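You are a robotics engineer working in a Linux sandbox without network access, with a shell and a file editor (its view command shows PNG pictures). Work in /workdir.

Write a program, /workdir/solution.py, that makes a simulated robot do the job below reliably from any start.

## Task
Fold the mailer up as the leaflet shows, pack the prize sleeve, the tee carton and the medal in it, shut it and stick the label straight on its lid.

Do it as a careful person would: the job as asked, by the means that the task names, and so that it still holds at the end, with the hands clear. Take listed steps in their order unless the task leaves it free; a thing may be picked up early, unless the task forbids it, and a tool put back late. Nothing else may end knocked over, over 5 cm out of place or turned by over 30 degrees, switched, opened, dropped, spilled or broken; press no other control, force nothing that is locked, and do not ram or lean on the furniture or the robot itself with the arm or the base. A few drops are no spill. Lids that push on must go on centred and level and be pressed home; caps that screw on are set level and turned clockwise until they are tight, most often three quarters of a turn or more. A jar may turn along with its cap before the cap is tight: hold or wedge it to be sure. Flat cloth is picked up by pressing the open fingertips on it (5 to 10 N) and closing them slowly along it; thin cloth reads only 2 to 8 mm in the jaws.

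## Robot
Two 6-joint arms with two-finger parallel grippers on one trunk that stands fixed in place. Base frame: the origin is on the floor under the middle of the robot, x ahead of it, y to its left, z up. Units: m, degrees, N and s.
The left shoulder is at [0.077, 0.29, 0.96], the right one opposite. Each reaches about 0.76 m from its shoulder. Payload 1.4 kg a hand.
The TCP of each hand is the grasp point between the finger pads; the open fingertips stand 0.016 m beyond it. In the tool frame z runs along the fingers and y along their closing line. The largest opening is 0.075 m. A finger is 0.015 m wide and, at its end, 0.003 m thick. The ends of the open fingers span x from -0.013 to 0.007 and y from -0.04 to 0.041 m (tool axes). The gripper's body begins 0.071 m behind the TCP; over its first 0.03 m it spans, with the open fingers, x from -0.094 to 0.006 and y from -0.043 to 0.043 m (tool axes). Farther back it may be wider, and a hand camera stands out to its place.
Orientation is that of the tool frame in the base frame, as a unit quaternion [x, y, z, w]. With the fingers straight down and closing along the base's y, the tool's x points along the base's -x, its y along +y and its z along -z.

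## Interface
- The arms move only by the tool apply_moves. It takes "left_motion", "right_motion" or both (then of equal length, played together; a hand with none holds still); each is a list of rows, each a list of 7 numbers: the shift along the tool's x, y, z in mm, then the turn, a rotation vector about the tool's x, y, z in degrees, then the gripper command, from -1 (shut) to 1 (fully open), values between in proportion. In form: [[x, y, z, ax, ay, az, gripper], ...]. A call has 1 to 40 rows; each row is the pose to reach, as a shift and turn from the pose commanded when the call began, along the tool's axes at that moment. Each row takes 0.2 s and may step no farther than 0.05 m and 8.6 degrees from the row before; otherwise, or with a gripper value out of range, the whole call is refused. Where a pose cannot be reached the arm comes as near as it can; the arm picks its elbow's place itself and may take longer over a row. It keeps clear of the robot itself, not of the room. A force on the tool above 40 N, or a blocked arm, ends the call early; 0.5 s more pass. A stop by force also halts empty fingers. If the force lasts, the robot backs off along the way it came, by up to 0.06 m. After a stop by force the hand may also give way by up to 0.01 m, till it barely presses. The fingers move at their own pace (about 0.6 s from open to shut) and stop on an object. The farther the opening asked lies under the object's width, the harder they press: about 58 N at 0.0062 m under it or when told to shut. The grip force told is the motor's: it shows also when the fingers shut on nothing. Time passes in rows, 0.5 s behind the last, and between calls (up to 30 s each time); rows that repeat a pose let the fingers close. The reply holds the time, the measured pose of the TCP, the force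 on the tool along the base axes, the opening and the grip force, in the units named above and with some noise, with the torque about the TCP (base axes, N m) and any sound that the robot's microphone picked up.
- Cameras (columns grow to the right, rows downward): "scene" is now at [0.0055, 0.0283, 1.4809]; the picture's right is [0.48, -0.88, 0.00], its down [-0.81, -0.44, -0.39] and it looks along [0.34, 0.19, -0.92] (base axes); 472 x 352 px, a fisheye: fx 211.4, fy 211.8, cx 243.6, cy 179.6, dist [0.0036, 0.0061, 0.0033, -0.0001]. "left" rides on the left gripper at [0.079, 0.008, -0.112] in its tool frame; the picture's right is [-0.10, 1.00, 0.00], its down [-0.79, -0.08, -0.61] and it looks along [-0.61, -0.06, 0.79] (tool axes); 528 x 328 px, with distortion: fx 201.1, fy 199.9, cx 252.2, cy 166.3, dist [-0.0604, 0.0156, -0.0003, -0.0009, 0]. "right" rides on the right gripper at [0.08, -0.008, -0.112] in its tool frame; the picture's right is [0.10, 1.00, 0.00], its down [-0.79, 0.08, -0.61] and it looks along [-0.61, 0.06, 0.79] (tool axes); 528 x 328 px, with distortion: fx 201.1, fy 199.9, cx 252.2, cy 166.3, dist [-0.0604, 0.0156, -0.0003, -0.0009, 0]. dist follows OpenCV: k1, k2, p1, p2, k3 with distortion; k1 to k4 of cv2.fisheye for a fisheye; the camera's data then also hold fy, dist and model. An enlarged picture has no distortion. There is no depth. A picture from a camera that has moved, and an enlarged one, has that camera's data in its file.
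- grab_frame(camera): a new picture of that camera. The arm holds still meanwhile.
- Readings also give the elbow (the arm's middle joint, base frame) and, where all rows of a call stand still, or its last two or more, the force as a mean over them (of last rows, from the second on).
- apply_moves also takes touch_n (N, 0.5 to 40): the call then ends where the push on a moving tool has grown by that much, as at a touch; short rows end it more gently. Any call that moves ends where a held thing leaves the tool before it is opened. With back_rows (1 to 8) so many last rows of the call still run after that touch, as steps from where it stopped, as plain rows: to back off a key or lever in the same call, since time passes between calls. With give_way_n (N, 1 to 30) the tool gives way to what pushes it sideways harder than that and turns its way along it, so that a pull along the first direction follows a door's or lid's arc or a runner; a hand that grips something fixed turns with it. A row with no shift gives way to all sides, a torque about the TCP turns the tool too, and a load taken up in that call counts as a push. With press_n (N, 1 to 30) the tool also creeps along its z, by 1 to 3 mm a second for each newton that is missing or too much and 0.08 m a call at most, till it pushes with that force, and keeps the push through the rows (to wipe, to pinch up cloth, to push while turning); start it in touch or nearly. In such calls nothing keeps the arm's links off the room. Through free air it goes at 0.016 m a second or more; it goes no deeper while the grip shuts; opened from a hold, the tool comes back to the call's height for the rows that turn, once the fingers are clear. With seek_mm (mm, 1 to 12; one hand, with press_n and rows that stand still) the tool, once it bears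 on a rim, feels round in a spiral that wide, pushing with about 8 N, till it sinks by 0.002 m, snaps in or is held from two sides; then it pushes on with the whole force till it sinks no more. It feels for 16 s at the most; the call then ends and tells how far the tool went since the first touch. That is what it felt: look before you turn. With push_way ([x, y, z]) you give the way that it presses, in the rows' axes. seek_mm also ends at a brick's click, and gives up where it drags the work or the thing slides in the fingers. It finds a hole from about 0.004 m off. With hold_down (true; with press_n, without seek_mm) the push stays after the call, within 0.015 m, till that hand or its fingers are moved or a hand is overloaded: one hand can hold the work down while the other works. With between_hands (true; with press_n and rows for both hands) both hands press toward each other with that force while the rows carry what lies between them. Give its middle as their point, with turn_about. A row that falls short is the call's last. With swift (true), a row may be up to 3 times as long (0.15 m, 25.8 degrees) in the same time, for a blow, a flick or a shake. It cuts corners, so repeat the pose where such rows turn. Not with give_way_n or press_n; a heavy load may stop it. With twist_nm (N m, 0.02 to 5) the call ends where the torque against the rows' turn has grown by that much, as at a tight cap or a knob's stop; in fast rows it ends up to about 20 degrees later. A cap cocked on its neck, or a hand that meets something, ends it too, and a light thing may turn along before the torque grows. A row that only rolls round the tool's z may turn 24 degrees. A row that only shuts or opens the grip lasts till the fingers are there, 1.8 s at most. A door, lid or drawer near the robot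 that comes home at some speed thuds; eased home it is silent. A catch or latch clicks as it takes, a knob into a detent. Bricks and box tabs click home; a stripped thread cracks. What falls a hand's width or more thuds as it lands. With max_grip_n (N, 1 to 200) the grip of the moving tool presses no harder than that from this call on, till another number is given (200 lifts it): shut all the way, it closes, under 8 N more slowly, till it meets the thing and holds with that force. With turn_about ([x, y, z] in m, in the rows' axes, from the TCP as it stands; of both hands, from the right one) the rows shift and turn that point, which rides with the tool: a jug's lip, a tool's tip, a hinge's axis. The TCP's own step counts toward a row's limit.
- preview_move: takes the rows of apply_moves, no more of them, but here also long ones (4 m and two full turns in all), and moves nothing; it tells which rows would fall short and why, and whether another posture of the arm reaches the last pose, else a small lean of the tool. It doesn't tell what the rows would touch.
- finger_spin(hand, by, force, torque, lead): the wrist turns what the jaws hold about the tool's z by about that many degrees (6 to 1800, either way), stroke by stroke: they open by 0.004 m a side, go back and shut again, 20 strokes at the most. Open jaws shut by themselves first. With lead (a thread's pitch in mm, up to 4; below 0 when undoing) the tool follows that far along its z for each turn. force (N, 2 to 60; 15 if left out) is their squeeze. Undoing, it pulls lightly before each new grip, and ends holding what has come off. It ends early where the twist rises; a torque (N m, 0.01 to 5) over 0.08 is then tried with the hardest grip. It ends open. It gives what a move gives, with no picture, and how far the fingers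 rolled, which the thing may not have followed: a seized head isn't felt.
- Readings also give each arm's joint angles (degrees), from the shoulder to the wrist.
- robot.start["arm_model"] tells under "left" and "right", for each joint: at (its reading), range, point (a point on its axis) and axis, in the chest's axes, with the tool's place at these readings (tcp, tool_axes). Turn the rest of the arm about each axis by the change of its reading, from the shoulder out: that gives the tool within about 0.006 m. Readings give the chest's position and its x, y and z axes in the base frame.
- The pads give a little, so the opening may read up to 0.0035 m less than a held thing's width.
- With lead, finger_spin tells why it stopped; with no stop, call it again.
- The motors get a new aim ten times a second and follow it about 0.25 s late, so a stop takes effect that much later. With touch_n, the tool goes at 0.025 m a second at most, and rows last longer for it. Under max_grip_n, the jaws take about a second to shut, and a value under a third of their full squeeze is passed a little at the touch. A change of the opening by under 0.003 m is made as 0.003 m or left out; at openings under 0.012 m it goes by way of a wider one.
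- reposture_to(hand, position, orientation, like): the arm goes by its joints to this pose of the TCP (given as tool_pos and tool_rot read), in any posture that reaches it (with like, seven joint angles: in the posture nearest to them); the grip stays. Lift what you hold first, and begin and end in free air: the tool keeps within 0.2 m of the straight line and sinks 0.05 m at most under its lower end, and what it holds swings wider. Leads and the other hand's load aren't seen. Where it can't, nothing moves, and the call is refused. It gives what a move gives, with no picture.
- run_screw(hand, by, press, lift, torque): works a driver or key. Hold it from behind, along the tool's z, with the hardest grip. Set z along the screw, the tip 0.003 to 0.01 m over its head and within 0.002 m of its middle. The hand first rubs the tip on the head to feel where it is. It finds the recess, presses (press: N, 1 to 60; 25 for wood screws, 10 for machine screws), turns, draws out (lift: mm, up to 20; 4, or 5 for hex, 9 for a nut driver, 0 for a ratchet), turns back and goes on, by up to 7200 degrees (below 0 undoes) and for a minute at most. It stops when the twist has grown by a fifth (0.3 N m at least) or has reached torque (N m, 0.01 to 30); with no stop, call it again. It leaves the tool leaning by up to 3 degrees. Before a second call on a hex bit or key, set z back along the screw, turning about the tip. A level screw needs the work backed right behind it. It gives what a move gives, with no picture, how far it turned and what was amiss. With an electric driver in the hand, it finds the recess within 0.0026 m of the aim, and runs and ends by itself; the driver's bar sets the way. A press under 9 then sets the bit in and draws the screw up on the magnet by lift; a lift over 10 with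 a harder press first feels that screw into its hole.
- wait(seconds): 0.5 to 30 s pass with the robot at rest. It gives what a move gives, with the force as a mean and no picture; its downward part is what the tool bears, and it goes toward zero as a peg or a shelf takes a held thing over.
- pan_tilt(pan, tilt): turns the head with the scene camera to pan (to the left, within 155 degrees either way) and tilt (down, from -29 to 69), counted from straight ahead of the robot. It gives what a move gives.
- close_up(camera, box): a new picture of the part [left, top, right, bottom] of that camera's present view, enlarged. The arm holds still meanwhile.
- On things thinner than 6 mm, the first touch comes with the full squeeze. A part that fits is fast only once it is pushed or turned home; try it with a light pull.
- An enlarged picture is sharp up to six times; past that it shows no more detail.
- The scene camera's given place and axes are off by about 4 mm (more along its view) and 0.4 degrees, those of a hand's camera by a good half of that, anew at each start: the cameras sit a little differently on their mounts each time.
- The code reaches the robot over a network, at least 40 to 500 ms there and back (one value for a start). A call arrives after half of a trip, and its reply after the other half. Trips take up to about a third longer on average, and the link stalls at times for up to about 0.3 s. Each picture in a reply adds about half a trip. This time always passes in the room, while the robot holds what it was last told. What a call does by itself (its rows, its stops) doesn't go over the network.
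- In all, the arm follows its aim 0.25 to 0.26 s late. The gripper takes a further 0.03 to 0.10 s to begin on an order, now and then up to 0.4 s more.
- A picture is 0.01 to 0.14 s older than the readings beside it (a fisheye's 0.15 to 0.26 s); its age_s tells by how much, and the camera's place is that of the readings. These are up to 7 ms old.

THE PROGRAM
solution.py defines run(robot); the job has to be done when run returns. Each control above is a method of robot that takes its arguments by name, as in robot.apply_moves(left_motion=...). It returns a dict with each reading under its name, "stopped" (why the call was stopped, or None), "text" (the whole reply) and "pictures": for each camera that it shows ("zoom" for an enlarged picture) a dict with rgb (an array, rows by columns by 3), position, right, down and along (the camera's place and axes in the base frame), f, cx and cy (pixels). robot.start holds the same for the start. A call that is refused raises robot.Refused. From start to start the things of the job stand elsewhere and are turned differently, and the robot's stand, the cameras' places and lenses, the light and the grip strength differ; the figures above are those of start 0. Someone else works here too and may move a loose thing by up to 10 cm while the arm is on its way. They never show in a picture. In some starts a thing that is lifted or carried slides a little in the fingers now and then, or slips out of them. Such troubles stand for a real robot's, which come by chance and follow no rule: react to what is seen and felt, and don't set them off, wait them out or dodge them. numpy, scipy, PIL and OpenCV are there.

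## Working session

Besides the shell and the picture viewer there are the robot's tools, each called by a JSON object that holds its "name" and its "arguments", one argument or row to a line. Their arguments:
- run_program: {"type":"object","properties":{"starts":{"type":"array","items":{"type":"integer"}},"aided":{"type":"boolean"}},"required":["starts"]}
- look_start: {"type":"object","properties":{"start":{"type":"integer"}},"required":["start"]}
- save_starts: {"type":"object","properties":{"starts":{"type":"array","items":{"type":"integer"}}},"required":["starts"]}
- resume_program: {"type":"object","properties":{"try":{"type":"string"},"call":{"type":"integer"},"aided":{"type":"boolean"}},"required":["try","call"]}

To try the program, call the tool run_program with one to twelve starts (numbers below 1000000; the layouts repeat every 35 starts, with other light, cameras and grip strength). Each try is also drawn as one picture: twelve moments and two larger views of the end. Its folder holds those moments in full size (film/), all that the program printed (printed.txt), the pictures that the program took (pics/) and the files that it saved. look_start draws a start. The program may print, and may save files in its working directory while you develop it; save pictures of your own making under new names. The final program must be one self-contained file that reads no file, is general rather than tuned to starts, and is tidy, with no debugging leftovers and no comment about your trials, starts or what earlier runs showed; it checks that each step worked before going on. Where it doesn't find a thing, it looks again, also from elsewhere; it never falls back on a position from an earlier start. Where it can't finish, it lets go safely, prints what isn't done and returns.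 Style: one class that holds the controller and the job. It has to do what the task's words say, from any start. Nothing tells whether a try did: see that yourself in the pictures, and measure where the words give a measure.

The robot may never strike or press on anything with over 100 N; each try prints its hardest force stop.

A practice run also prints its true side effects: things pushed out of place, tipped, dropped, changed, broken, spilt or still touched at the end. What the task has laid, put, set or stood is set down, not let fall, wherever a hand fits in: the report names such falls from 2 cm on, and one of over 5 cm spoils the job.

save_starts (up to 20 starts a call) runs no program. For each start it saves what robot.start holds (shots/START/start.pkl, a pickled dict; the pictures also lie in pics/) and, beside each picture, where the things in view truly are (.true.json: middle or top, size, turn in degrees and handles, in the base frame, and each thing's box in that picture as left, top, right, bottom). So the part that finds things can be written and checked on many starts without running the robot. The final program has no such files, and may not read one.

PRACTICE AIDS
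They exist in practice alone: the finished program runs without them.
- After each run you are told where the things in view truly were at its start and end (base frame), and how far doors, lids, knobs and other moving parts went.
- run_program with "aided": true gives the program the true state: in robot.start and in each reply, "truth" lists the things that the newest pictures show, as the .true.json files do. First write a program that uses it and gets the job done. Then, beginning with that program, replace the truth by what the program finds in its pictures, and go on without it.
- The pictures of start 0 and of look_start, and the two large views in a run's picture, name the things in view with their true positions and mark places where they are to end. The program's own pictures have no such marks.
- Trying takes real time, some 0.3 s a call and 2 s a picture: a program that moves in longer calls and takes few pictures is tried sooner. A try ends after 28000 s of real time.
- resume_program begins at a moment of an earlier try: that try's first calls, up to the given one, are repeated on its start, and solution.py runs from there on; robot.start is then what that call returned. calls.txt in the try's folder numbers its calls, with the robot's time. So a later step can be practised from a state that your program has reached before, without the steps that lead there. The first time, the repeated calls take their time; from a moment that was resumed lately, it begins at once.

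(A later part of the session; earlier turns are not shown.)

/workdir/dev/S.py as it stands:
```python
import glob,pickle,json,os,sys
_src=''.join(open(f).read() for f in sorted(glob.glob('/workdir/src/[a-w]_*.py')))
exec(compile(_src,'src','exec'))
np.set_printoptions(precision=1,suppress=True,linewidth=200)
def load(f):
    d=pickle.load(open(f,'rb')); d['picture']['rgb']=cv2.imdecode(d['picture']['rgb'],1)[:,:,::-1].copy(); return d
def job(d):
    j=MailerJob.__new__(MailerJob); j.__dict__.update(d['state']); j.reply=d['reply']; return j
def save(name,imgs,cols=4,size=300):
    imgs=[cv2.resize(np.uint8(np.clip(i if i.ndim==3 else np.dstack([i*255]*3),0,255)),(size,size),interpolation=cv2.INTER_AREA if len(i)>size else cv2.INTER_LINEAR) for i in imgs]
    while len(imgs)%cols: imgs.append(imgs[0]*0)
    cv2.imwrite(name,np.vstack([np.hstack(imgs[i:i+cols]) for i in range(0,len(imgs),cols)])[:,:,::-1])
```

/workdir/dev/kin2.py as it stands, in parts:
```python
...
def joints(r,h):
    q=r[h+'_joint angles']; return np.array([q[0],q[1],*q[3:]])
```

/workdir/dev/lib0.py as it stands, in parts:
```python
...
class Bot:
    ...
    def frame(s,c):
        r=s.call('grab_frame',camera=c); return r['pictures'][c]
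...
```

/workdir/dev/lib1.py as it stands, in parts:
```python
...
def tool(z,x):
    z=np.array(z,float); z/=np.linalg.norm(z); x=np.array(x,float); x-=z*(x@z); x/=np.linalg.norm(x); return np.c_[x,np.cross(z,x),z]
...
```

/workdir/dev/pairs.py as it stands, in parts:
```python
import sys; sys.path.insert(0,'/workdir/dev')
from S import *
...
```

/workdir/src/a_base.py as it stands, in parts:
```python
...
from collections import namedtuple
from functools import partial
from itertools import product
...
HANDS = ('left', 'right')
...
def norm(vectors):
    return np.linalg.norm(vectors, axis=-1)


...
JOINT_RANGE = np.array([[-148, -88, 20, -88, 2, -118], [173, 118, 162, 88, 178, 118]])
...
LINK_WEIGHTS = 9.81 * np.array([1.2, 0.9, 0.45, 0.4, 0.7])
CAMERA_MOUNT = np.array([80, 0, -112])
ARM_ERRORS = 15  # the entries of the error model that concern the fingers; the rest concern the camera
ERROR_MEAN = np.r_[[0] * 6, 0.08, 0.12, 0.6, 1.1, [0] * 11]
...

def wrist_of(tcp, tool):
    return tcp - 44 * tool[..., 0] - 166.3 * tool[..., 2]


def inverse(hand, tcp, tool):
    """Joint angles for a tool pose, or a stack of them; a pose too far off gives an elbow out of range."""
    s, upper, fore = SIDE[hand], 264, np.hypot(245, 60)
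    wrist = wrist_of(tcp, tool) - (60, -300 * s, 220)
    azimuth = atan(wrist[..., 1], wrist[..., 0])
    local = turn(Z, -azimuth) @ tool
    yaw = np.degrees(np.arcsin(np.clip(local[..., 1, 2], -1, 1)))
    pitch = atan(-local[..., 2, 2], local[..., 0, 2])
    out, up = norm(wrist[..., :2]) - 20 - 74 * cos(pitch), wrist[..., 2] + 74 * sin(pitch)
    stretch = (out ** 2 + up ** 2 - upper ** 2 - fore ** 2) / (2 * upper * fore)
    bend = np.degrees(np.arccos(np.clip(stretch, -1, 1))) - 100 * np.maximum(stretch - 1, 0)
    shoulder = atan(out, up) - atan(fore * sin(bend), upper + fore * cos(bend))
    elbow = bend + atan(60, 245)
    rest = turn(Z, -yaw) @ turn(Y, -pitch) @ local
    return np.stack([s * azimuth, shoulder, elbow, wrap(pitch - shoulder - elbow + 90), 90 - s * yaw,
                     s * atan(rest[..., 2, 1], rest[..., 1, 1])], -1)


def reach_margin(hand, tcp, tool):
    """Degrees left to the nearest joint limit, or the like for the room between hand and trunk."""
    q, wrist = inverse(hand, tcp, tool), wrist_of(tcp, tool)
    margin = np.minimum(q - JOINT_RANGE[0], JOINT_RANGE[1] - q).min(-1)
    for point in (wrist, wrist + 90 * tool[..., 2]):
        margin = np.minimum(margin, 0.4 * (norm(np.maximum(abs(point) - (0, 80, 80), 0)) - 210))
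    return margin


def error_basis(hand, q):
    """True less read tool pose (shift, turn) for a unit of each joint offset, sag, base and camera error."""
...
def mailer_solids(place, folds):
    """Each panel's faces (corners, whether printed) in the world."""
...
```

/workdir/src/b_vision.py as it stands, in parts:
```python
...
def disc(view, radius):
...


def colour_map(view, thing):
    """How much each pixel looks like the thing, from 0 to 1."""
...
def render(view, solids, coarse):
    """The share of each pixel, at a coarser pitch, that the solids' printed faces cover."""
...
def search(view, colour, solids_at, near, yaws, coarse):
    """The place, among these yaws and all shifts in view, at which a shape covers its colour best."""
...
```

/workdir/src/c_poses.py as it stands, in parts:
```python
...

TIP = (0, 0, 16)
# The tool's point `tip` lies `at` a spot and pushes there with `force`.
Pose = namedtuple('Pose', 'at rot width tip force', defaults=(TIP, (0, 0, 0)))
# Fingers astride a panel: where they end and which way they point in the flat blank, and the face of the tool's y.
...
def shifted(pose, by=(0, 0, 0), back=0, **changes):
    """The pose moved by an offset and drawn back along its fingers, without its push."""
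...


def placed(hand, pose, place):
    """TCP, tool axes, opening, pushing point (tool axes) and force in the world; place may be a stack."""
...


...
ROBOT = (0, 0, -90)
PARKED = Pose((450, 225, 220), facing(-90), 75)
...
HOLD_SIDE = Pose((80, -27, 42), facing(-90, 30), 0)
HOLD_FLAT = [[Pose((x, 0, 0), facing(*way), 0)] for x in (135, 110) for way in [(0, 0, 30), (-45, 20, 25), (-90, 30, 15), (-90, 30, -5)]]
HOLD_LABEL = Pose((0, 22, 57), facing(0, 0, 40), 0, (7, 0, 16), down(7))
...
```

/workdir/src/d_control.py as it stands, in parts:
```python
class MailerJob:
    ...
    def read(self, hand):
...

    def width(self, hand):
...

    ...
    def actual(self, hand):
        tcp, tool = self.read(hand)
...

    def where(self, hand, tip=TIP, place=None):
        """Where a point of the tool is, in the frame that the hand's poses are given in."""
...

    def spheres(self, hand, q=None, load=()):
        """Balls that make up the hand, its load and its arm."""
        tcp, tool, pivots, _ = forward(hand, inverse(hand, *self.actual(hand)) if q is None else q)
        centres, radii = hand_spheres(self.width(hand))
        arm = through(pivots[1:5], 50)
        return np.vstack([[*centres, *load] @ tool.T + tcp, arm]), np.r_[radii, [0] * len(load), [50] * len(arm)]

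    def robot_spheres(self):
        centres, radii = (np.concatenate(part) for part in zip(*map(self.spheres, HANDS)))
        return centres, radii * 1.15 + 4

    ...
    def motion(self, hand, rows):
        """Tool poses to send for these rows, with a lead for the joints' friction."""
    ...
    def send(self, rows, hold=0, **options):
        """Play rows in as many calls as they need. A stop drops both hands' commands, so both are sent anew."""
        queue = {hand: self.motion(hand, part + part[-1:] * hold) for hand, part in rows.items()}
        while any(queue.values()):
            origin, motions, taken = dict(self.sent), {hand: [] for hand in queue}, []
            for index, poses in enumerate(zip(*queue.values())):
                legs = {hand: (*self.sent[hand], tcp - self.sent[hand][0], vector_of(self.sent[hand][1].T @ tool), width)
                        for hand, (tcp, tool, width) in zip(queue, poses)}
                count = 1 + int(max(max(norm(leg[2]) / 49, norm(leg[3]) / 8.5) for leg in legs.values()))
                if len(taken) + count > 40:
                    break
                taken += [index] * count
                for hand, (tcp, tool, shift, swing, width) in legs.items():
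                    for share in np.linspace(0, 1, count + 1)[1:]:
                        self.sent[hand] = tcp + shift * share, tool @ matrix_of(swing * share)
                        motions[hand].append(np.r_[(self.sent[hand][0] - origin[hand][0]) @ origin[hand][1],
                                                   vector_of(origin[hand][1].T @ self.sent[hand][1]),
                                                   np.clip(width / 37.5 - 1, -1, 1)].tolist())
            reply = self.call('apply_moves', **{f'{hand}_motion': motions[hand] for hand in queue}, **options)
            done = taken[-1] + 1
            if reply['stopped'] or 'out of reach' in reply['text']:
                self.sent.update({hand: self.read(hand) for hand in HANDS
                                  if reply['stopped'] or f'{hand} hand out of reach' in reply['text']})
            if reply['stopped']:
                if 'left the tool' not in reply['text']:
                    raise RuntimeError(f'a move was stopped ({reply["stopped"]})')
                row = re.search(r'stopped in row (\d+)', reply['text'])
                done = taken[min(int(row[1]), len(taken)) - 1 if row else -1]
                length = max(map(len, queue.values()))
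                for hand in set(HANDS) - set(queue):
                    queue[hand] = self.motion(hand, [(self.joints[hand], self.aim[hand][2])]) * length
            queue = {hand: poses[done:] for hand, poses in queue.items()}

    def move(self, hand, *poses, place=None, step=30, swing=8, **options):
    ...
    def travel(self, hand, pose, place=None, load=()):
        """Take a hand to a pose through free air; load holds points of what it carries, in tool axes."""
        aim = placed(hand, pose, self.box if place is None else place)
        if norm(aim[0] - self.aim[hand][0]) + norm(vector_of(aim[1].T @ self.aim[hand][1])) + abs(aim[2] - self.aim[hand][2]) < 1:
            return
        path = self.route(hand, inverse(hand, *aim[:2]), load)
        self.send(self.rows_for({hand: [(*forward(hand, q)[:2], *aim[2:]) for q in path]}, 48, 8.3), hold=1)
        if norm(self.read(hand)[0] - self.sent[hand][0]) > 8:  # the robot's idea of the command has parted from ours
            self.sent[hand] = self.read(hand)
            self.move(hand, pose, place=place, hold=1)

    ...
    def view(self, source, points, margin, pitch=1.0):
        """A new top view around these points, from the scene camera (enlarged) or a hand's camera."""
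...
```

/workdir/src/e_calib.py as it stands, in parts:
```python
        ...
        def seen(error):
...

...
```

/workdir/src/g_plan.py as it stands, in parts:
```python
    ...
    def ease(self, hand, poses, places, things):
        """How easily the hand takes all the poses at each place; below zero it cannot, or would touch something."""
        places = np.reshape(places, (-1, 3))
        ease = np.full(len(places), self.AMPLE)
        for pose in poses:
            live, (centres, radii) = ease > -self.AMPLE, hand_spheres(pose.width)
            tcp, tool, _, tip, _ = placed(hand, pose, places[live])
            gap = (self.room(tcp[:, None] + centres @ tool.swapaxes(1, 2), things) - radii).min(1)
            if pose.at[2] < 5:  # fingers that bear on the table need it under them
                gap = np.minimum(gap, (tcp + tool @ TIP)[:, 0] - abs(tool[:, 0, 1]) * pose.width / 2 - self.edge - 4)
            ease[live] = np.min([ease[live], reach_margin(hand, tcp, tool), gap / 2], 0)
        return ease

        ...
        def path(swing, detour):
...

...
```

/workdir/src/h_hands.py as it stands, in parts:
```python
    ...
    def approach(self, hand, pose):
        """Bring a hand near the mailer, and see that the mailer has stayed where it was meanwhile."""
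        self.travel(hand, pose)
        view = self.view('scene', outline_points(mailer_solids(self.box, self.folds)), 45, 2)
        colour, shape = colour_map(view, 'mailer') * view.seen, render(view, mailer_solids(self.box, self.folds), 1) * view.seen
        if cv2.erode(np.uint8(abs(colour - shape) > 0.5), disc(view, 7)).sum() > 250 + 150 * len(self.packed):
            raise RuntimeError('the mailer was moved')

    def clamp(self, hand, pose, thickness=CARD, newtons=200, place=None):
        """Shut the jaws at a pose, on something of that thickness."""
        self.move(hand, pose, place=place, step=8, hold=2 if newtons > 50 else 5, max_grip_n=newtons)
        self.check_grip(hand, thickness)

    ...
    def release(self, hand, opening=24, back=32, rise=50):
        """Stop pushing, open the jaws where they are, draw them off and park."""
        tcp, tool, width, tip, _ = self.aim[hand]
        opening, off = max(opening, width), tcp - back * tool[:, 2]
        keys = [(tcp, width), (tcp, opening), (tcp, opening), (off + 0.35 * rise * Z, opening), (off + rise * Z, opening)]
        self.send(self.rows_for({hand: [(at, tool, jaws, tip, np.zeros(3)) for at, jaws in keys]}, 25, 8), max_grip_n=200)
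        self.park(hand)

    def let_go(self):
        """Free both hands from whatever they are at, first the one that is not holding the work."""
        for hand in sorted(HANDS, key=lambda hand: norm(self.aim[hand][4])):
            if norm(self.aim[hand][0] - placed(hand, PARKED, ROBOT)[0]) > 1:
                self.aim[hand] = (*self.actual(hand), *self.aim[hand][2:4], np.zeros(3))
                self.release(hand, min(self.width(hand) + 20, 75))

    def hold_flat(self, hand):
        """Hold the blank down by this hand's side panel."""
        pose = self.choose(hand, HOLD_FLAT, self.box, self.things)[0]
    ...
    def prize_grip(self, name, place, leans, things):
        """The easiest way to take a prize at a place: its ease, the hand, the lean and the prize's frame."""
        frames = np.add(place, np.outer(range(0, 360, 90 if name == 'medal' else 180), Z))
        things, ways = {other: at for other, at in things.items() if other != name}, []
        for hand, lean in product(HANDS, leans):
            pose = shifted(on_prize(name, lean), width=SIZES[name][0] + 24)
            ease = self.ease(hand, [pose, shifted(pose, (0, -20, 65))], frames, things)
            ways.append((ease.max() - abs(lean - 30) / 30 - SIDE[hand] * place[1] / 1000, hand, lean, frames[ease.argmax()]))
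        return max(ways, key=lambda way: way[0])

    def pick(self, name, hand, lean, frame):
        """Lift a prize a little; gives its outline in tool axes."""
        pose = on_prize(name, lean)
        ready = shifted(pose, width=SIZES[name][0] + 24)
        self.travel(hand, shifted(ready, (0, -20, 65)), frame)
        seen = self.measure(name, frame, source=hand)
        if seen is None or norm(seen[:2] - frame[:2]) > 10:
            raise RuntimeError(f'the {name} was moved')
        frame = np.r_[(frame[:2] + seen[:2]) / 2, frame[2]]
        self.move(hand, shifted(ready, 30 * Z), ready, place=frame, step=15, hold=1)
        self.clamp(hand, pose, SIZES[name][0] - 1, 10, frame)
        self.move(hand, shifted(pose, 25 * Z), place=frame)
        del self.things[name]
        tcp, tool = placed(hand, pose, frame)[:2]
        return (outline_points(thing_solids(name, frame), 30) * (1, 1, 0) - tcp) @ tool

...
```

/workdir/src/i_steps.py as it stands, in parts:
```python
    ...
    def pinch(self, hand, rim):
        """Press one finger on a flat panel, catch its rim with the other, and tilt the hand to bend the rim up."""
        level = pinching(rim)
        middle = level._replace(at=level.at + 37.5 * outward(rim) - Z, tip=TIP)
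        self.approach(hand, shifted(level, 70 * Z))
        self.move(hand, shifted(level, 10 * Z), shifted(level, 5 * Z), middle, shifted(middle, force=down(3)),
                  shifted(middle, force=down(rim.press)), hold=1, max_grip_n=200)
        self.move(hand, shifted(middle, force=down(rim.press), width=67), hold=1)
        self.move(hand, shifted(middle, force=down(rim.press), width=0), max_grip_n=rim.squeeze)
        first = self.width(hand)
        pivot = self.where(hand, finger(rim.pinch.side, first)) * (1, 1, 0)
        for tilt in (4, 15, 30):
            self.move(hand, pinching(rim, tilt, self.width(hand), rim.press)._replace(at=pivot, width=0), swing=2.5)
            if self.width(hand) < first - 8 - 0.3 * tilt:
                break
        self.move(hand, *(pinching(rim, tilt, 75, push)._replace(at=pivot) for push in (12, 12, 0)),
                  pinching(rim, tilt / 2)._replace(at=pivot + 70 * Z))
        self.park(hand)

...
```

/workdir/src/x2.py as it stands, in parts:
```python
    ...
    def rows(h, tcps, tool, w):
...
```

View /tmp/a.png

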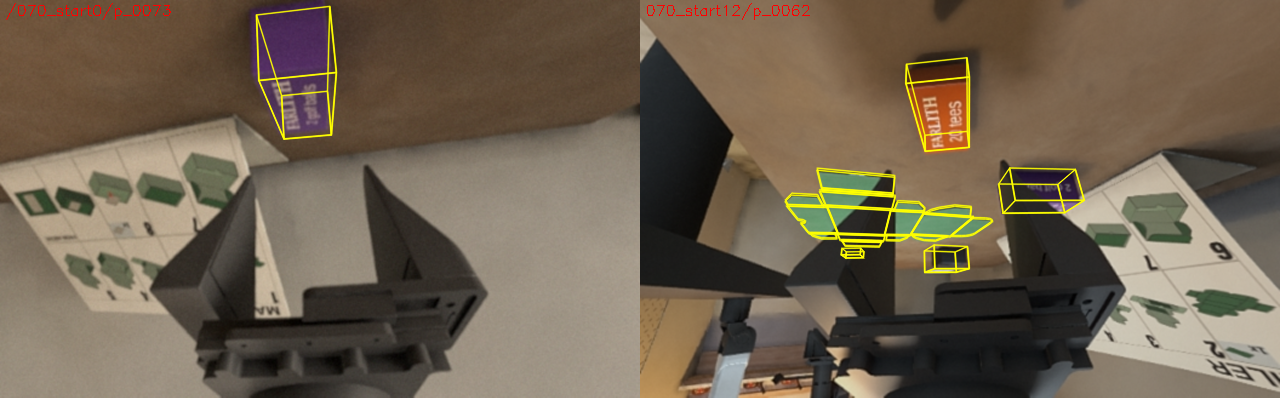

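```bash
cd /workdir && cat > dev/ed.py <<'EOF'
import glob
def rep(a,b,n=1):
    hits=[(f,open(f).read()) for f in sorted(glob.glob('/workdir/src/[a-z]_*.py'))]; c=sum(s.count(a) for _,s in hits)
    assert c==n,(c,a)
    for f,s in hits:
        if a in s: open(f,'w').write(s.replace(a,b))
def redef(name,new):
    import re
    for f in sorted(glob.glob('/workdir/src/[a-w]_*.py')):
        s=open(f).read(); ind=re.match(r' *',new.lstrip('\n'))[0] if new else '    '
        m=re.search(rf'^{ind}def {name}\(.*?\n(?=\n*(?: {{0,{len(ind)}}}\S|\Z))',s,re.S|re.M)
        if m: open(f,'w').write(s[:m.start()]+(new.strip('\n')+'\n' if new else '')+s[m.end()+(0 if new else 1):]); return
    raise KeyError(name)
EOF
python3 - <<'EOF'
import sys; sys.path.insert(0,'/workdir/dev')
from ed import *
redef('reach_margin','''
def reach_margin(hand, tcp, tool):
    """Degrees left to the nearest joint limit, or the like for the room between the hand and the robot's stand."""
    q = inverse(hand, tcp, tool)
    margin = np.minimum(q - JOINT_RANGE[0], JOINT_RANGE[1] - q).min(-1)
    for centre, radius in ((WRIST, 52), (WRIST + 90 * Z, 63), (CAMERA_MOUNT, 30), (0 * Z, 30)):
        beyond = (tcp + tool @ centre)[..., ::2] - STAND
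        margin = np.minimum(margin, (norm(np.maximum(beyond, 0)) - radius) / 3)
    return margin
''')
rep('''def wrist_of(tcp, tool):
    return tcp - 44 * tool[..., 0] - 166.3 * tool[..., 2]


''','')
rep("wrist = wrist_of(tcp, tool) - (60","wrist = tcp + tool @ WRIST - (60")
rep("CAMERA_MOUNT = np.array([80, 0, -112])\n","WRIST, CAMERA_MOUNT = np.array([(-44, 0, -166.3), (80, 0, -112)])  # in tool axes\nSTAND = (156, 100)  # x and z of the upper front edge of the robot's stand\n")
rep("[(0, 0, 30), (-45, 20, 25), (-90, 30, 15), (-90, 30, -5)]","[(0, 0, 30), (-45, 20, 25), (-90, 30, 15), (-90, 10, 10)]")
rep("for x in (135, 110) for way","for x in (135, 120) for way")
rep('''        return np.vstack([[*centres, *load] @ tool.T + tcp, arm]), np.r_[radii, [0] * len(load), [50] * len(arm)]''',
'''        girth = np.where(np.minimum(norm(arm - pivots[2]), norm(arm - pivots[4]) + 60) < 110, 65, 50)
        return np.vstack([[*centres, *load] @ tool.T + tcp, arm]), np.r_[radii, [0] * len(load), girth]''')
rep("return centres, radii * 1.15 + 4","return centres, radii + np.minimum(0.15 * radii + 4, 8)")
rep('''            done = taken[-1] + 1
            if reply['stopped'] or 'out of reach' in reply['text']:
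                self.sent.update({hand: self.read(hand) for hand in HANDS
                                  if reply['stopped'] or f'{hand} hand out of reach' in reply['text']})
            if reply['stopped']:
                if 'left the tool' not in reply['text']:
                    raise RuntimeError(f'a move was stopped ({reply["stopped"]})')
                row = re.search(r'stopped in row (\\d+)', reply['text'])
                done = taken[min(int(row[1]), len(taken)) - 1 if row else -1]
                length = max(map(len, queue.values()))
                for hand in set(HANDS) - set(queue):
                    queue[hand] = self.motion(hand, [(self.joints[hand], self.aim[hand][2])]) * length
            queue = {hand: poses[done:] for hand, poses in queue.items()}
''','''            row = re.search(r'(?:stopped in|as the arm can:) row (\\d+)', reply['text'])
            if row or reply['stopped']:
                cuts += 1
                self.sent.update({hand: self.read(hand) for hand in (HANDS if reply['stopped'] else queue)})
                if cuts > 4 or (reply['stopped'] and 'left the tool' not in reply['text']):
                    raise RuntimeError(f'a move was cut short ({reply["stopped"] or "out of reach"})')
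                length = max(map(len, queue.values()))
                for hand in set(HANDS) - set(queue):
                    queue[hand] = self.motion(hand, [(self.joints[hand], self.aim[hand][2])]) * length
            done = taken[min(int(row[1]), len(taken)) - 1 if row else -1] + 1
            queue = {hand: poses[done - bool(reply['stopped']):] for hand, poses in queue.items()}
''')
rep("        queue = {hand: self.motion(hand, part + part[-1:] * hold) for hand, part in rows.items()}\n","        queue, cuts = {hand: self.motion(hand, part + part[-1:] * hold) for hand, part in rows.items()}, 0\n")
rep("for q in path]}, 48, 8.3), hold=1)","for q in path]}, 48, 8.3), hold=1,\n                  max_grip_n=GENTLE if len(load) else FIRM)")
rep("for at, jaws in keys]}, 25, 8), max_grip_n=200)","for at, jaws in keys]}, 25, 8))")
rep("TIP = (0, 0, 16)\n","TIP = (0, 0, 16)\nGENTLE, FIRM = 10, 200  # N that the jaws may press with\n")
rep("SIZES[name][0] - 1, 10, frame)","SIZES[name][0] - 1, GENTLE, frame)")
redef('let_go','''
    def let_go(self):
        """Free both hands from whatever they are at, first the one that is not holding the work."""
        for hand in sorted(HANDS, key=lambda hand: norm(self.aim[hand][4])) * 3:
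            if norm(self.actual(hand)[0] - placed(hand, PARKED, ROBOT)[0]) > 20:
                self.aim[hand] = (*self.actual(hand), self.width(hand), self.aim[hand][3], np.zeros(3))
                with suppress(RuntimeError, self.robot.Refused):
                    self.release(hand, min(self.width(hand) + 20, 75))
''')
rep("from functools import","from contextlib import suppress\nfrom functools import")
rep('''        colour, shape = colour_map(view, 'mailer') * view.seen, render(view, mailer_solids(self.box, self.folds), 1) * view.seen
        if cv2.erode(np.uint8(abs(colour - shape) > 0.5), disc(view, 7)).sum() > 250 + 150 * len(self.packed):
''','''        astray = (colour_map(view, 'mailer') - render(view, mailer_solids(self.box, self.folds), 1)) * view.seen
        if cv2.erode(np.uint8(astray > 0.5), disc(view, 6)).sum() > 40:
''')
rep("self.travel(hand, shifted(ready, (0, -20, 65)), frame)","self.travel(hand, shifted(ready, 25 * Z, 52), frame)")
rep("ease = self.ease(hand, [pose, shifted(pose, (0, -20, 65))], frames, things)","ease = self.ease(hand, [pose, shifted(pose, 25 * Z, 52)], frames, things)")
rep("norm(seen[:2] - frame[:2]) > 10","norm(seen[:2] - frame[:2]) > 14")
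EOF
sed -i 's/max_grip_n=200/max_grip_n=FIRM/; s/newtons=200/newtons=FIRM/' src/*.py; python3 dev/pairs.py | head -9;  (python3 dev/t_plan.py $(seq 0 17) > /tmp/p1 & python3 dev/t_plan.py $(seq 18 34) > /tmp/p2; wait); cat /tmp/p1 /tmp/p2 | sed 's/=9//g'
```

```text
front
   [103  92 118 138 139 120 123  67  48  90] up 56 touch 13
   [ 89  92  97 119 120 104 106  58  51  99] up 51 touch 12
   [ 81  96  77 106 108  93  95  45  57 102] up 45 touch 31
   [ 87  69 114 138 139 118 121  52  25  69] up 37 touch 24
   [ 91  78 111 132 132 113 116  58  33  79] up 42 touch -2
   [ 74  78  86 108 110  93  95  45  37  87] up 38 touch -1
   [66 82 67 95 97 82 84 31 45 91] up 33 touch 16
   [ 74  54 106 130 130 109 112  41  10  58] up 22 touch 11
0 270 [ 657 -257] ff(435,40,-36) ee(420,60,-42) bb(480,40,-30) le(510,80,-84) re(435,40,-78) ls(435,40,-78) rs(435,40,-78) pp(435,40,-84) way 9 11s
1 273 [ 609 -374] ff(435,-20,-48) ee(435,80,-36) bb(480,40,-30) le(510,80,-84) re(480,0,-84) ls(480,0,-84) rs(465,0,-84) pp(465,0,-90) way -2 10s
2 195 [ 518 -278] ff(405,40,-42) ee(405,40,-42) bb(390,40,-96) le(390,40,-96) re(390,60,-72) ls(405,80,-78) rs(405,80,-90) pp(405,80,-90) way 0 10s
3 192 [ 415 -304] ff(405,40,-42) ee(405,40,-42) bb(405,80,-90) le(405,80,-90) re(405,40,-78) ls(405,40,-84) rs(390,100,-84) pp(390,100,-84) way 0 10s
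4 276 [ 585 -193] ff(435,80,-48) ee(420,100,-48) bb(435,100,-84) le(435,100,-84) re(375,20,-78) ls(390,20,-84) rs(390,20,-84) pp(390,20,-84) way 9 9s
5 276 [ 533 -352] ff(435,-20,-48) ee(435,80,-36) bb(480,40,-30) le(510,80,-84) re(450,20,-78) ls(450,20,-78) rs(435,40,-78) pp(435,40,-84) way 9 10s
6 228 [ 599 -257] ff(420,-20,-48) ee(390,20,-48) bb(480,0,-42) le(480,40,-90) re(420,60,-72) ls(420,60,-78) rs(420,60,-84) pp(420,60,-84) way 9 10s
7 273 [ 604 -309] ff(420,-20,-48) ee(405,80,-54) bb(435,100,-84) le(435,100,-84) re(405,80,-72) ls(405,80,-78) rs(405,80,-78) pp(405,80,-78) way 9 11s
8 231 [ 551 -238] ff(420,0,-48) ee(390,20,-48) bb(480,0,-42) le(480,40,-90) re(375,80,-72) ls(375,80,-84) rs(375,80,-84) pp(375,80,-90) way 3 11s
9 279 [ 596 -170] ff(420,140,-48) ee(420,140,-48) bb(450,160,-78) le(450,160,-78) re(390,20,-78) ls(390,20,-84) rs(390,20,-84) pp(390,20,-84) way 9 9s
10 312 [ 623 -293] ff(465,80,-42) ee(450,100,-42)=4 bb(495,80,-24) le(495,140,-78) re(405,80,-72) ls(405,80,-78) rs(405,80,-78) pp(405,80,-78) way 4 10s
11 222 [ 517 -224] ff(420,80,-30) ee(435,80,-36) bb(480,20,-36) le(480,40,-90) re(375,100,-66) ls(405,100,-78) rs(390,100,-90) pp(390,100,-90) way 1 11s
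12 273 [ 616 -171] ff(420,60,-48) ee(405,80,-54) bb(435,100,-84) le(435,100,-84) re(405,40,-78) ls(405,40,-84) rs(405,40,-84) pp(405,40,-84) way 9 10s
13 213 [ 579 -262] ff(420,-20,-48) ee(390,20,-48) bb(480,0,-42) le(480,40,-90) re(405,60,-72) ls(420,60,-78) rs(405,60,-84) pp(405,60,-84) way 9 11s
14 267 [ 584 -219] ff(420,20,-48) ee(405,60,-48) bb(480,40,-30) le(510,80,-84) re(375,100,-66) ls(405,100,-78) rs(390,100,-78) pp(390,100,-84) way 0 10s
15 270 [ 541 -259] ff(420,-20,-48) ee(420,60,-42) bb(480,40,-30) le(510,80,-84) re(405,80,-72) ls(405,80,-78) rs(405,80,-90) pp(405,80,-90) way 8 10s
16 225 [ 585 -289] ff(420,-20,-48) ee(390,20,-48) bb(480,0,-42) le(480,40,-90) re(420,60,-72) ls(420,60,-78) rs(420,60,-84) pp(420,60,-84) way 9 10s
17 228 [ 523 -140] ff(420,100,-48) ee(420,100,-48) bb(435,120,-84) le(435,120,-84) re(315,0,-72) ls(360,0,-90) rs(360,0,-90) pp(390,20,-90) way 8 9s
18 267 [ 550 -148] ff(420,120,-48) ee(420,120,-48) bb(465,140,-78) le(465,140,-78) re(375,-40,-84) ls(375,-40,-90) rs(375,-40,-90) pp(405,-20,-84) way 8 10s
19 222 [611 -82] ff(420,140,-48) ee(420,140,-48) bb(450,160,-78) le(450,160,-78) re(405,80,-72) ls(405,80,-78) rs(405,80,-78) pp(405,80,-78) way 0 11s
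20 183 [ 393 -256] ff(405,20,-42) ee(405,20,-42)=8 bb(420,60,-90) le(420,60,-90) re(420,40,-78) ls(420,40,-78) rs(375,160,-66) pp(390,120,-84) way 0 11s
21 321 [ 652 -351] ff(465,20,-42)=7 ee(450,160,-48)=3 bb(480,180,-72) le(480,180,-72) re(405,80,-72) ls(420,80,-78) rs(420,80,-78) pp(405,80,-78) way 5 9s
22 222 [615 -41] ff(405,160,-42) ee(405,160,-42) bb(450,200,-72) le(450,200,-72) re(375,100,-66) ls(405,100,-78) rs(405,100,-78) pp(405,100,-84) way 7 10s
23 321 [ 666 -242] ff(465,80,-42)=7 ee(450,160,-48)=3 bb(480,180,-72) le(480,180,-72) re(405,80,-72) ls(420,80,-78) rs(420,80,-78) pp(405,80,-78) way 5 9s
24 273 [ 533 -161] ff(420,140,-48) ee(420,140,-48) bb(450,160,-78) le(450,160,-78) re(360,-60,-84) ls(360,-60,-90) rs(360,-60,-90) pp(390,0,-84) way 9 10s
25 231 [ 482 -241] ff(420,40,-48) ee(405,40,-42) bb(465,-40,-48) le(465,40,-90) re(405,80,-72) ls(405,80,-78) rs(390,100,-96) pp(390,100,-96) way 0 10s
26 228 [609 -69] ff(405,120,-30) ee(405,140,-36) bb(450,160,-78) le(450,160,-78) re(405,80,-72) ls(405,80,-78) rs(405,80,-78) pp(405,80,-78) way 8 10s
27 225 [ 565 -189] ff(420,40,-48) ee(405,40,-42) bb(480,40,-30) le(510,80,-84) re(360,0,-78) ls(360,0,-90) rs(360,0,-90) pp(390,0,-84) way 0 11s
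28 315 [ 580 -141] ff(465,100,-42)=8 ee(450,160,-48)=3 bb(480,180,-72) le(480,180,-72) re(405,-40,-84) ls(405,-40,-84) rs(405,-40,-84) pp(405,-40,-84) way -8 9s
29 219 [ 581 -297] ff(420,-20,-48) ee(390,20,-48) bb(420,60,-90) le(420,60,-90) re(405,40,-78) ls(405,40,-84) rs(405,40,-84) pp(405,40,-84) way 0 10s
30 174 [ 530 -265] ff(405,40,-42) ee(405,40,-42) bb(405,80,-90) le(405,80,-90) re(405,80,-72) ls(405,80,-78) rs(405,80,-90) pp(405,80,-90) way 0 10s
31 186 [ 473 -356] ff(420,-20,-48) ee(390,20,-48) bb(480,20,-36) le(480,40,-90) re(450,0,-84) ls(450,0,-84) rs(450,40,-78) pp(450,40,-90) way 9 10s
32 315 [ 580 -181] ff(465,100,-42) ee(450,160,-48)=3 bb(480,180,-72) le(480,180,-72) re(405,-20,-84) ls(405,-20,-84) rs(405,-20,-84) pp(405,-20,-84) way 8 9s
33 222 [ 426 -250] ff(420,60,-48) ee(405,60,-48) bb(435,100,-84) le(435,100,-84) re(405,80,-72) ls(405,80,-78) rs(375,140,-66) pp(390,120,-84) way 0 10s
34 312 [ 580 -232] ff(465,40,-42) ee(450,100,-42)=4 bb(495,80,-24) le(495,140,-78) re(405,-20,-84) ls(405,-20,-84) rs(405,-20,-84) pp(405,-20,-84) way 4 9s
```

```bash
cd /workdir && dev/mk tries=3
```

```text
(no output)
```

{"name": "run_program", "arguments": {
  "starts": [12,0,3,7,21],
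  "aided": true
}}

```text
start 12: the program ran to its end; ended at 339 s after 143 calls; force stops 0; side effects: none; picture: runs/073_start12/film.png
truly, at the start (base frame, m): mailer middle [0.384, 0.056, 0.741], turned -91.0 degrees; prize sleeve middle [0.609, 0.286, 0.761], turned -170.0 degrees; mailer inside top [0.388, 0.056, 0.743], turned -91.0 degrees; tee carton middle [0.455, 0.383, 0.749], turned 111.0 degrees; medal middle [0.355, -0.209, 0.749], turned -172.0 degrees; label middle [0.602, -0.17, 0.804], turned -97.0 degrees; mailer right front ear middle [0.307, -0.044, 0.741], turned to -0.0 degrees (shut 90.0, open 0.0); mailer right outer wall middle [0.383, -0.056, 0.741], turned to -0.0 degrees (shut 90.0, open 0.0); mailer right wall top middle [0.383, -0.088, 0.741], turned to -0.0 degrees (shut 90.0, open 0.0); mailer front wall middle [0.307, 0.057, 0.741], turned to 0.0 degrees (shut 90.0, open 0.0); mailer right inner wall middle [0.382, -0.119, 0.741], turned to -0.0 degrees (shut 90.0, open 0.0); mailer right back ear middle [0.459, -0.046, 0.741], turned to 0.0 degrees (shut 90.0, open 0.0); mailer left front ear middle [0.309, 0.158, 0.741], turned to -0.0 degrees (shut 90.0, open 0.0); mailer back wall middle [0.462, 0.055, 0.741], turned to -0.0 degrees (shut 90.0, open 0.0); mailer left outer wall middle [0.385, 0.168, 0.741], turned to -0.0 degrees (shut 90.0, open 0.0); mailer right lid wing middle [0.537, -0.038, 0.741], turned to 0.0 degrees (shut 90.0, open 0.0)
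truly, at the end (base frame, m): mailer middle [0.413, 0.056, 0.742], turned -48.0 degrees; prize sleeve middle [0.62, 0.401, 0.761], turned -180.0 degrees; mailer inside top [0.416, 0.058, 0.743], turned -48.0 degrees; tee carton middle [0.396, 0.376, 0.749], turned 106.0 degrees; medal middle [0.355, -0.209, 0.749], turned -172.0 degrees; label middle [0.602, -0.17, 0.804], turned -97.0 degrees; mailer left inner wall middle [0.295, 0.185, 0.742], turned to -0.0 degrees (shut 90.0, open 0.0); mailer left wall top middle [0.316, 0.162, 0.742], turned to 0.0 degrees (shut 90.0, open 0.0); mailer left back ear middle [0.401, 0.182, 0.742], turned to 0.3 degrees (shut 90.0, open 0.0); mailer left lid wing middle [0.464, 0.228, 0.742], turned to 0.1 degrees (shut 90.0, open 0.0); mailer left outer wall middle [0.337, 0.138, 0.742], turned to 0.4 degrees (shut 90.0, open 0.0); mailer left front ear middle [0.304, 0.092, 0.768], turned to -12.7 degrees (shut 90.0, open 0.0)
truly, parts that move: mailer right front ear turns from 90 (shut) to 0 (open) degrees: -0 at the start, -27 to -0 on the way, -12.7 at the end; mailer right outer wall turns from 90 (shut) to 0 (open) degrees: -0 at the start, -1.1 to 0.6 on the way, 0.3 at the end; mailer right wall top turns from 90 (shut) to 0 (open) degrees: -0 at the start, -0 to 1.3 on the way, 1 at the end; mailer front wall turns from 90 (shut) to 0 (open) degrees: 0 at the start, 0 to 147.7 on the way, 85.2 at the end; mailer right inner wall turns from 90 (shut) to 0 (open) degrees: -0 at the start, -0 to -0 on the way, -0 at the end; mailer right back ear turns from 90 (shut) to 0 (open) degrees: 0 at the start, 0 to 0.5 on the way, 0.5 at the end; mailer left front ear turns from 90 (shut) to 0 (open) degrees: -0 at the start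, -27 to -0 on the way, -12.7 at the end; mailer back wall turns from 90 (shut) to 0 (open) degrees: -0 at the start, -0.1 to 3.1 on the way, -0 at the end
retry 67 folding the front wall : the left hand holds 0.0 mm instead of 39 mm
retry 121 folding the front wall : the front fold did not stay
retry 143 folding the front wall : the front fold did not stay
halt at 3

start 0: the program ran to its end; ended at 173 s after 92 calls; force stops 0; side effects: none; picture: runs/073_start0/film.png
truly, at the start (base frame, m): mailer middle [0.488, -0.029, 0.741], turned 128.0 degrees; prize sleeve middle [0.713, 0.239, 0.761], turned 170.0 degrees; mailer inside top [0.485, -0.032, 0.743], turned 128.0 degrees; tee carton middle [0.38, 0.276, 0.749], turned 98.0 degrees; medal middle [0.486, -0.264, 0.749], turned 179.0 degrees; label middle [0.644, -0.265, 0.804], turned -62.0 degrees; mailer right inner wall middle [0.38, 0.108, 0.741], turned to -0.0 degrees (shut 90.0, open 0.0); mailer right wall top middle [0.399, 0.083, 0.741], turned to -0.0 degrees (shut 90.0, open 0.0); mailer right outer wall middle [0.419, 0.058, 0.741], turned to -0.0 degrees (shut 90.0, open 0.0); mailer right back ear middle [0.366, 0.003, 0.741], turned to 0.0 degrees (shut 90.0, open 0.0); mailer right lid wing middle [0.31, -0.052, 0.741], turned to 0.0 degrees (shut 90.0, open 0.0); mailer right front ear middle [0.485, 0.097, 0.741], turned to -0.0 degrees (shut 90.0, open 0.0); mailer back wall middle [0.427, -0.078, 0.741], turned to -0.0 degrees (shut 90.0, open 0.0); mailer lid middle [0.368, -0.125, 0.741], turned to -0.0 degrees (shut 90.0, open 0.0); mailer front wall middle [0.549, 0.019, 0.741], turned to 0.0 degrees (shut 90.0, open 0.0); mailer tuck flap middle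 [0.311, -0.169, 0.741], turned to -0.0 degrees (shut 90.0, open 0.0)
truly, at the end (base frame, m): mailer middle [0.488, -0.029, 0.741], turned 128.0 degrees; prize sleeve middle [0.713, 0.239, 0.761], turned 170.0 degrees; mailer inside top [0.485, -0.032, 0.743], turned 128.0 degrees; tee carton middle [0.417, 0.387, 0.749], turned 151.0 degrees; medal middle [0.486, -0.264, 0.749], turned 179.0 degrees; label middle [0.644, -0.265, 0.804], turned -62.0 degrees; mailer tuck flap middle [0.311, -0.169, 0.741], turned to -0.0 degrees (shut 90.0, open 0.0); mailer left lid wing middle [0.425, -0.197, 0.741], turned to 0.0 degrees (shut 90.0, open 0.0); mailer lid middle [0.368, -0.125, 0.741], turned to -0.0 degrees (shut 90.0, open 0.0); mailer right inner wall middle [0.38, 0.108, 0.741], turned to -0.0 degrees (shut 90.0, open 0.0)
truly, parts that move: mailer right inner wall turns from 90 (shut) to 0 (open) degrees: -0 at the start, -0 to -0 on the way, -0 at the end; mailer right wall top turns from 90 (shut) to 0 (open) degrees: -0 at the start, -0 to -0 on the way, -0 at the end; mailer right outer wall turns from 90 (shut) to 0 (open) degrees: -0 at the start, -0 to -0 on the way, -0 at the end; mailer right back ear turns from 90 (shut) to 0 (open) degrees: 0 at the start, 0 to 0 on the way, 0 at the end; mailer right lid wing turns from 90 (shut) to 0 (open) degrees: 0 at the start, 0 to 0 on the way, 0 at the end; mailer right front ear turns from 90 (shut) to 0 (open) degrees: -0 at the start, -0 to -0 on the way, -0 at the end; mailer back wall turns from 90 (shut) to 0 (open) degrees: -0 at the start, -0 to -0 on the way, -0 at the end; mailer lid turns from 90 (shut) to 0 (open) degrees: -0 at the start, -0 to -0 on the way, -0 at the end
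retry 76 folding the front wall : the medal was moved
retry 84 folding the front wall : the medal was moved
retry 92 folding the front wall : the medal was moved
halt at 3

start 3: the program ran to its end; ended at 219 s after 107 calls; force stops 0; side effects: none; picture: runs/073_start3/film.png
truly, at the start (base frame, m): mailer middle [0.353, -0.045, 0.741], turned -68.0 degrees; prize sleeve middle [0.523, 0.247, 0.761], turned -86.0 degrees; mailer inside top [0.357, -0.043, 0.743], turned -68.0 degrees; tee carton middle [0.343, 0.263, 0.749], turned 36.0 degrees; medal middle [0.25, -0.315, 0.749], turned -64.0 degrees; label middle [0.401, -0.306, 0.804], turned -83.0 degrees; mailer left inner wall middle [0.287, 0.117, 0.741], turned to -0.0 degrees (shut 90.0, open 0.0); mailer left wall top middle [0.299, 0.088, 0.741], turned to -0.0 degrees (shut 90.0, open 0.0); mailer right front ear middle [0.321, -0.167, 0.741], turned to -0.0 degrees (shut 90.0, open 0.0); mailer left outer wall middle [0.311, 0.059, 0.741], turned to -0.0 degrees (shut 90.0, open 0.0); mailer right wall top middle [0.407, -0.178, 0.741], turned to -0.0 degrees (shut 90.0, open 0.0); mailer left back ear middle [0.385, 0.078, 0.741], turned to 0.0 degrees (shut 90.0, open 0.0); mailer right outer wall middle [0.395, -0.148, 0.741], turned to -0.0 degrees (shut 90.0, open 0.0); mailer right inner wall middle [0.419, -0.207, 0.741], turned to -0.0 degrees (shut 90.0, open 0.0); label block middle [0.429, -0.303, 0.772], turned -83.0 degrees; mailer left front ear middle [0.244, 0.02, 0.741], turned to -0.0 degrees (shut 90.0, open 0.0)
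truly, at the end (base frame, m): mailer middle [0.353, -0.045, 0.741], turned -68.0 degrees; prize sleeve middle [0.559, 0.379, 0.761], turned -29.0 degrees; mailer inside top [0.357, -0.043, 0.743], turned -68.0 degrees; tee carton middle [0.337, 0.416, 0.749], turned 30.0 degrees; medal middle [0.25, -0.315, 0.749], turned -64.0 degrees; label middle [0.401, -0.306, 0.804], turned -83.0 degrees; label block middle [0.429, -0.303, 0.772], turned -83.0 degrees; mailer right front ear middle [0.321, -0.167, 0.741], turned to -0.0 degrees (shut 90.0, open 0.0); mailer right inner wall middle [0.419, -0.207, 0.741], turned to -0.0 degrees (shut 90.0, open 0.0); mailer left inner wall middle [0.287, 0.117, 0.741], turned to -0.0 degrees (shut 90.0, open 0.0); mailer right wall top middle [0.407, -0.178, 0.741], turned to -0.0 degrees (shut 90.0, open 0.0); mailer right outer wall middle [0.395, -0.148, 0.741], turned to -0.0 degrees (shut 90.0, open 0.0); mailer left wall top middle [0.299, 0.088, 0.741], turned to -0.0 degrees (shut 90.0, open 0.0)
truly, parts that move: mailer left inner wall turns from 90 (shut) to 0 (open) degrees: -0 at the start, -0 to -0 on the way, -0 at the end; mailer left wall top turns from 90 (shut) to 0 (open) degrees: -0 at the start, -0 to -0 on the way, -0 at the end; mailer right front ear turns from 90 (shut) to 0 (open) degrees: -0 at the start, -0 to -0 on the way, -0 at the end; mailer left outer wall turns from 90 (shut) to 0 (open) degrees: -0 at the start, -0 to -0 on the way, -0 at the end; mailer right wall top turns from 90 (shut) to 0 (open) degrees: -0 at the start, -0 to -0 on the way, -0 at the end; mailer left back ear turns from 90 (shut) to 0 (open) degrees: 0 at the start, 0 to 0 on the way, 0 at the end; mailer right outer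 wall turns from 90 (shut) to 0 (open) degrees: -0 at the start, -0 to -0 on the way, -0 at the end; mailer right inner wall turns from 90 (shut) to 0 (open) degrees: -0 at the start, -0 to -0 on the way, -0 at the end
retry 89 folding the front wall : the mailer was moved
retry 98 folding the front wall : the mailer was moved
retry 107 folding the front wall : the mailer was moved
halt at 3

start 7: the program ran to its end; ended at 681 s after 264 calls; force stops 0; side effects: none; picture: runs/073_start7/film.png
truly, at the start (base frame, m): mailer middle [0.384, -0.1, 0.741], turned -99.0 degrees; prize sleeve middle [0.421, 0.264, 0.761], turned 2.0 degrees; mailer inside top [0.388, -0.101, 0.743], turned -99.0 degrees; tee carton middle [0.637, 0.115, 0.749], turned -128.0 degrees; medal middle [0.36, -0.384, 0.749], turned -53.0 degrees; label middle [0.59, -0.313, 0.804], turned -78.0 degrees; mailer right outer wall middle [0.367, -0.211, 0.741], turned to -0.0 degrees (shut 90.0, open 0.0); mailer right wall top middle [0.362, -0.242, 0.741], turned to -0.0 degrees (shut 90.0, open 0.0); mailer right front ear middle [0.294, -0.188, 0.741], turned to -0.0 degrees (shut 90.0, open 0.0); mailer right inner wall middle [0.357, -0.273, 0.741], turned to -0.0 degrees (shut 90.0, open 0.0); mailer right back ear middle [0.444, -0.212, 0.741], turned to 0.0 degrees (shut 90.0, open 0.0); mailer front wall middle [0.308, -0.088, 0.741], turned to 0.0 degrees (shut 90.0, open 0.0); mailer back wall middle [0.461, -0.112, 0.741], turned to -0.0 degrees (shut 90.0, open 0.0); mailer right lid wing middle [0.522, -0.215, 0.741], turned to 0.0 degrees (shut 90.0, open 0.0); mailer lid middle [0.536, -0.124, 0.741], turned to -0.0 degrees (shut 90.0, open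 0.0); mailer left front ear middle [0.325, 0.012, 0.741], turned to -0.0 degrees (shut 90.0, open 0.0)
truly, at the end (base frame, m): mailer middle [0.407, 0.081, 0.742], turned -72.0 degrees; prize sleeve middle [0.575, 0.363, 0.761], turned 0.0 degrees; mailer inside top [0.41, 0.082, 0.743], turned -72.0 degrees; tee carton middle [0.628, -0.443, 0.749], turned -149.0 degrees; medal middle [0.36, -0.384, 0.749], turned -53.0 degrees; label middle [0.59, -0.313, 0.804], turned -78.0 degrees; mailer left inner wall middle [0.352, 0.247, 0.742], turned to 0.7 degrees (shut 90.0, open 0.0); mailer left wall top middle [0.361, 0.217, 0.742], turned to 0.3 degrees (shut 90.0, open 0.0); mailer left lid wing middle [0.456, 0.182, 0.843], turned to 64.3 degrees (shut 90.0, open 0.0); mailer left outer wall middle [0.371, 0.187, 0.742], turned to -0.0 degrees (shut 90.0, open 0.0); mailer left front ear middle [0.353, 0.149, 0.769], turned to 85.4 degrees (shut 90.0, open 0.0); mailer left back ear middle [0.42, 0.173, 0.775], turned to 80.3 degrees (shut 90.0, open 0.0)
truly, parts that move: mailer right outer wall turns from 90 (shut) to 0 (open) degrees: -0 at the start, -1.4 to 0.9 on the way, 0.1 at the end; mailer right wall top turns from 90 (shut) to 0 (open) degrees: -0 at the start, -0 to 1.3 on the way, 0.8 at the end; mailer right front ear turns from 90 (shut) to 0 (open) degrees: -0 at the start, -25.8 to -0 on the way, -12 at the end; mailer right inner wall turns from 90 (shut) to 0 (open) degrees: -0 at the start, -0.1 to -0 on the way, -0.1 at the end; mailer right back ear turns from 90 (shut) to 0 (open) degrees: 0 at the start, -1.3 to 0.9 on the way, -1.3 at the end; mailer front wall turns from 90 (shut) to 0 (open) degrees: 0 at the start, 0 to 147.3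 on the way, 87.6 at the end; mailer back wall turns from 90 (shut) to 0 (open) degrees: -0 at the start, -0.1 to 137.6 on the way, 63.8 at the end; mailer right lid wing turns from 90 (shut) to 0 (open) degrees: 0 at the start, 0 to 0.8 on the way, 0.8 at the end
retry 238 folding the right ears : the right hand holds 0.0 mm instead of 2.7 mm
retry 251 folding the right ears : the right hand holds 0.0 mm instead of 2.7 mm
retry 264 folding the right ears : the right hand holds 0.0 mm instead of 2.7 mm
halt at 7

start 21: the program ran to its end; ended at 409 s after 170 calls; force stops 0; side effects: none; picture: runs/073_start21/film.png
truly, at the start (base frame, m): mailer middle [0.458, -0.062, 0.741], turned -129.0 degrees; prize sleeve middle [0.539, 0.241, 0.761], turned -96.0 degrees; mailer inside top [0.461, -0.065, 0.743], turned -129.0 degrees; tee carton middle [0.639, 0.233, 0.749], turned 119.0 degrees; medal middle [0.442, -0.421, 0.749], turned 148.0 degrees; label middle [0.638, -0.351, 0.804], turned -92.0 degrees; mailer right wall top middle [0.368, -0.174, 0.741], turned to -0.0 degrees (shut 90.0, open 0.0); mailer right inner wall middle [0.348, -0.198, 0.741], turned to -0.0 degrees (shut 90.0, open 0.0); mailer right outer wall middle [0.388, -0.149, 0.741], turned to -0.0 degrees (shut 90.0, open 0.0); mailer right front ear middle [0.335, -0.093, 0.741], turned to -0.0 degrees (shut 90.0, open 0.0); mailer right back ear middle [0.454, -0.189, 0.741], turned to 0.0 degrees (shut 90.0, open 0.0); mailer front wall middle [0.398, -0.014, 0.741], turned to 0.0 degrees (shut 90.0, open 0.0); mailer left front ear middle [0.462, 0.064, 0.741], turned to -0.0 degrees (shut 90.0, open 0.0); mailer back wall middle [0.518, -0.111, 0.741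], turned to -0.0 degrees (shut 90.0, open 0.0); mailer right lid wing middle [0.519, -0.23, 0.741], turned to 0.0 degrees (shut 90.0, open 0.0); mailer left outer wall middle [0.528, 0.025, 0.741], turned to -0.0 degrees (shut 90.0, open 0.0)
truly, at the end (base frame, m): mailer middle [0.452, -0.103, 0.742], turned -57.0 degrees; prize sleeve middle [0.577, 0.446, 0.761], turned -30.0 degrees; mailer inside top [0.456, -0.101, 0.743], turned -57.0 degrees; tee carton middle [0.478, 0.523, 0.749], turned 149.0 degrees; medal middle [0.442, -0.421, 0.749], turned 148.0 degrees; label middle [0.638, -0.351, 0.804], turned -92.0 degrees; mailer right front ear middle [0.445, -0.229, 0.748], turned to 0.0 degrees (shut 90.0, open 0.0); mailer front wall middle [0.389, -0.145, 0.748], turned to 13.3 degrees (shut 90.0, open 0.0)
truly, parts that move: mailer right wall top turns from 90 (shut) to 0 (open) degrees: -0 at the start, -0 to 0.7 on the way, 0.3 at the end; mailer right inner wall turns from 90 (shut) to 0 (open) degrees: -0 at the start, -0 to -0 on the way, -0 at the end; mailer right outer wall turns from 90 (shut) to 0 (open) degrees: -0 at the start, -0.1 to -0 on the way, -0 at the end; mailer right front ear turns from 90 (shut) to 0 (open) degrees: -0 at the start, -0 to -0 on the way, 0 at the end; mailer right back ear turns from 90 (shut) to 0 (open) degrees: 0 at the start, 0 to 0 on the way, 0 at the end; mailer front wall turns from 90 (shut) to 0 (open) degrees: 0 at the start, 0 to 36.9 on the way, 13.3 at the end; mailer left front ear turns from 90 (shut) to 0 (open) degrees: -0 at the start, -0 to -0 on the way, 0 at the end; mailer back wall turns from 90 (shut) to 0 (open) degrees: -0 at the start, -0 to -0 on the way, 0 at the end
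retry 139 folding the front wall : a move was cut short (stopped in row 1 (left hand): the arm was blocked (arm nea
retry 154 folding the front wall : a move was cut short (stopped in row 1 (left hand): the arm was blocked (arm nea
retry 170 folding the front wall : a move was cut short (out of reach)
halt at 3
```

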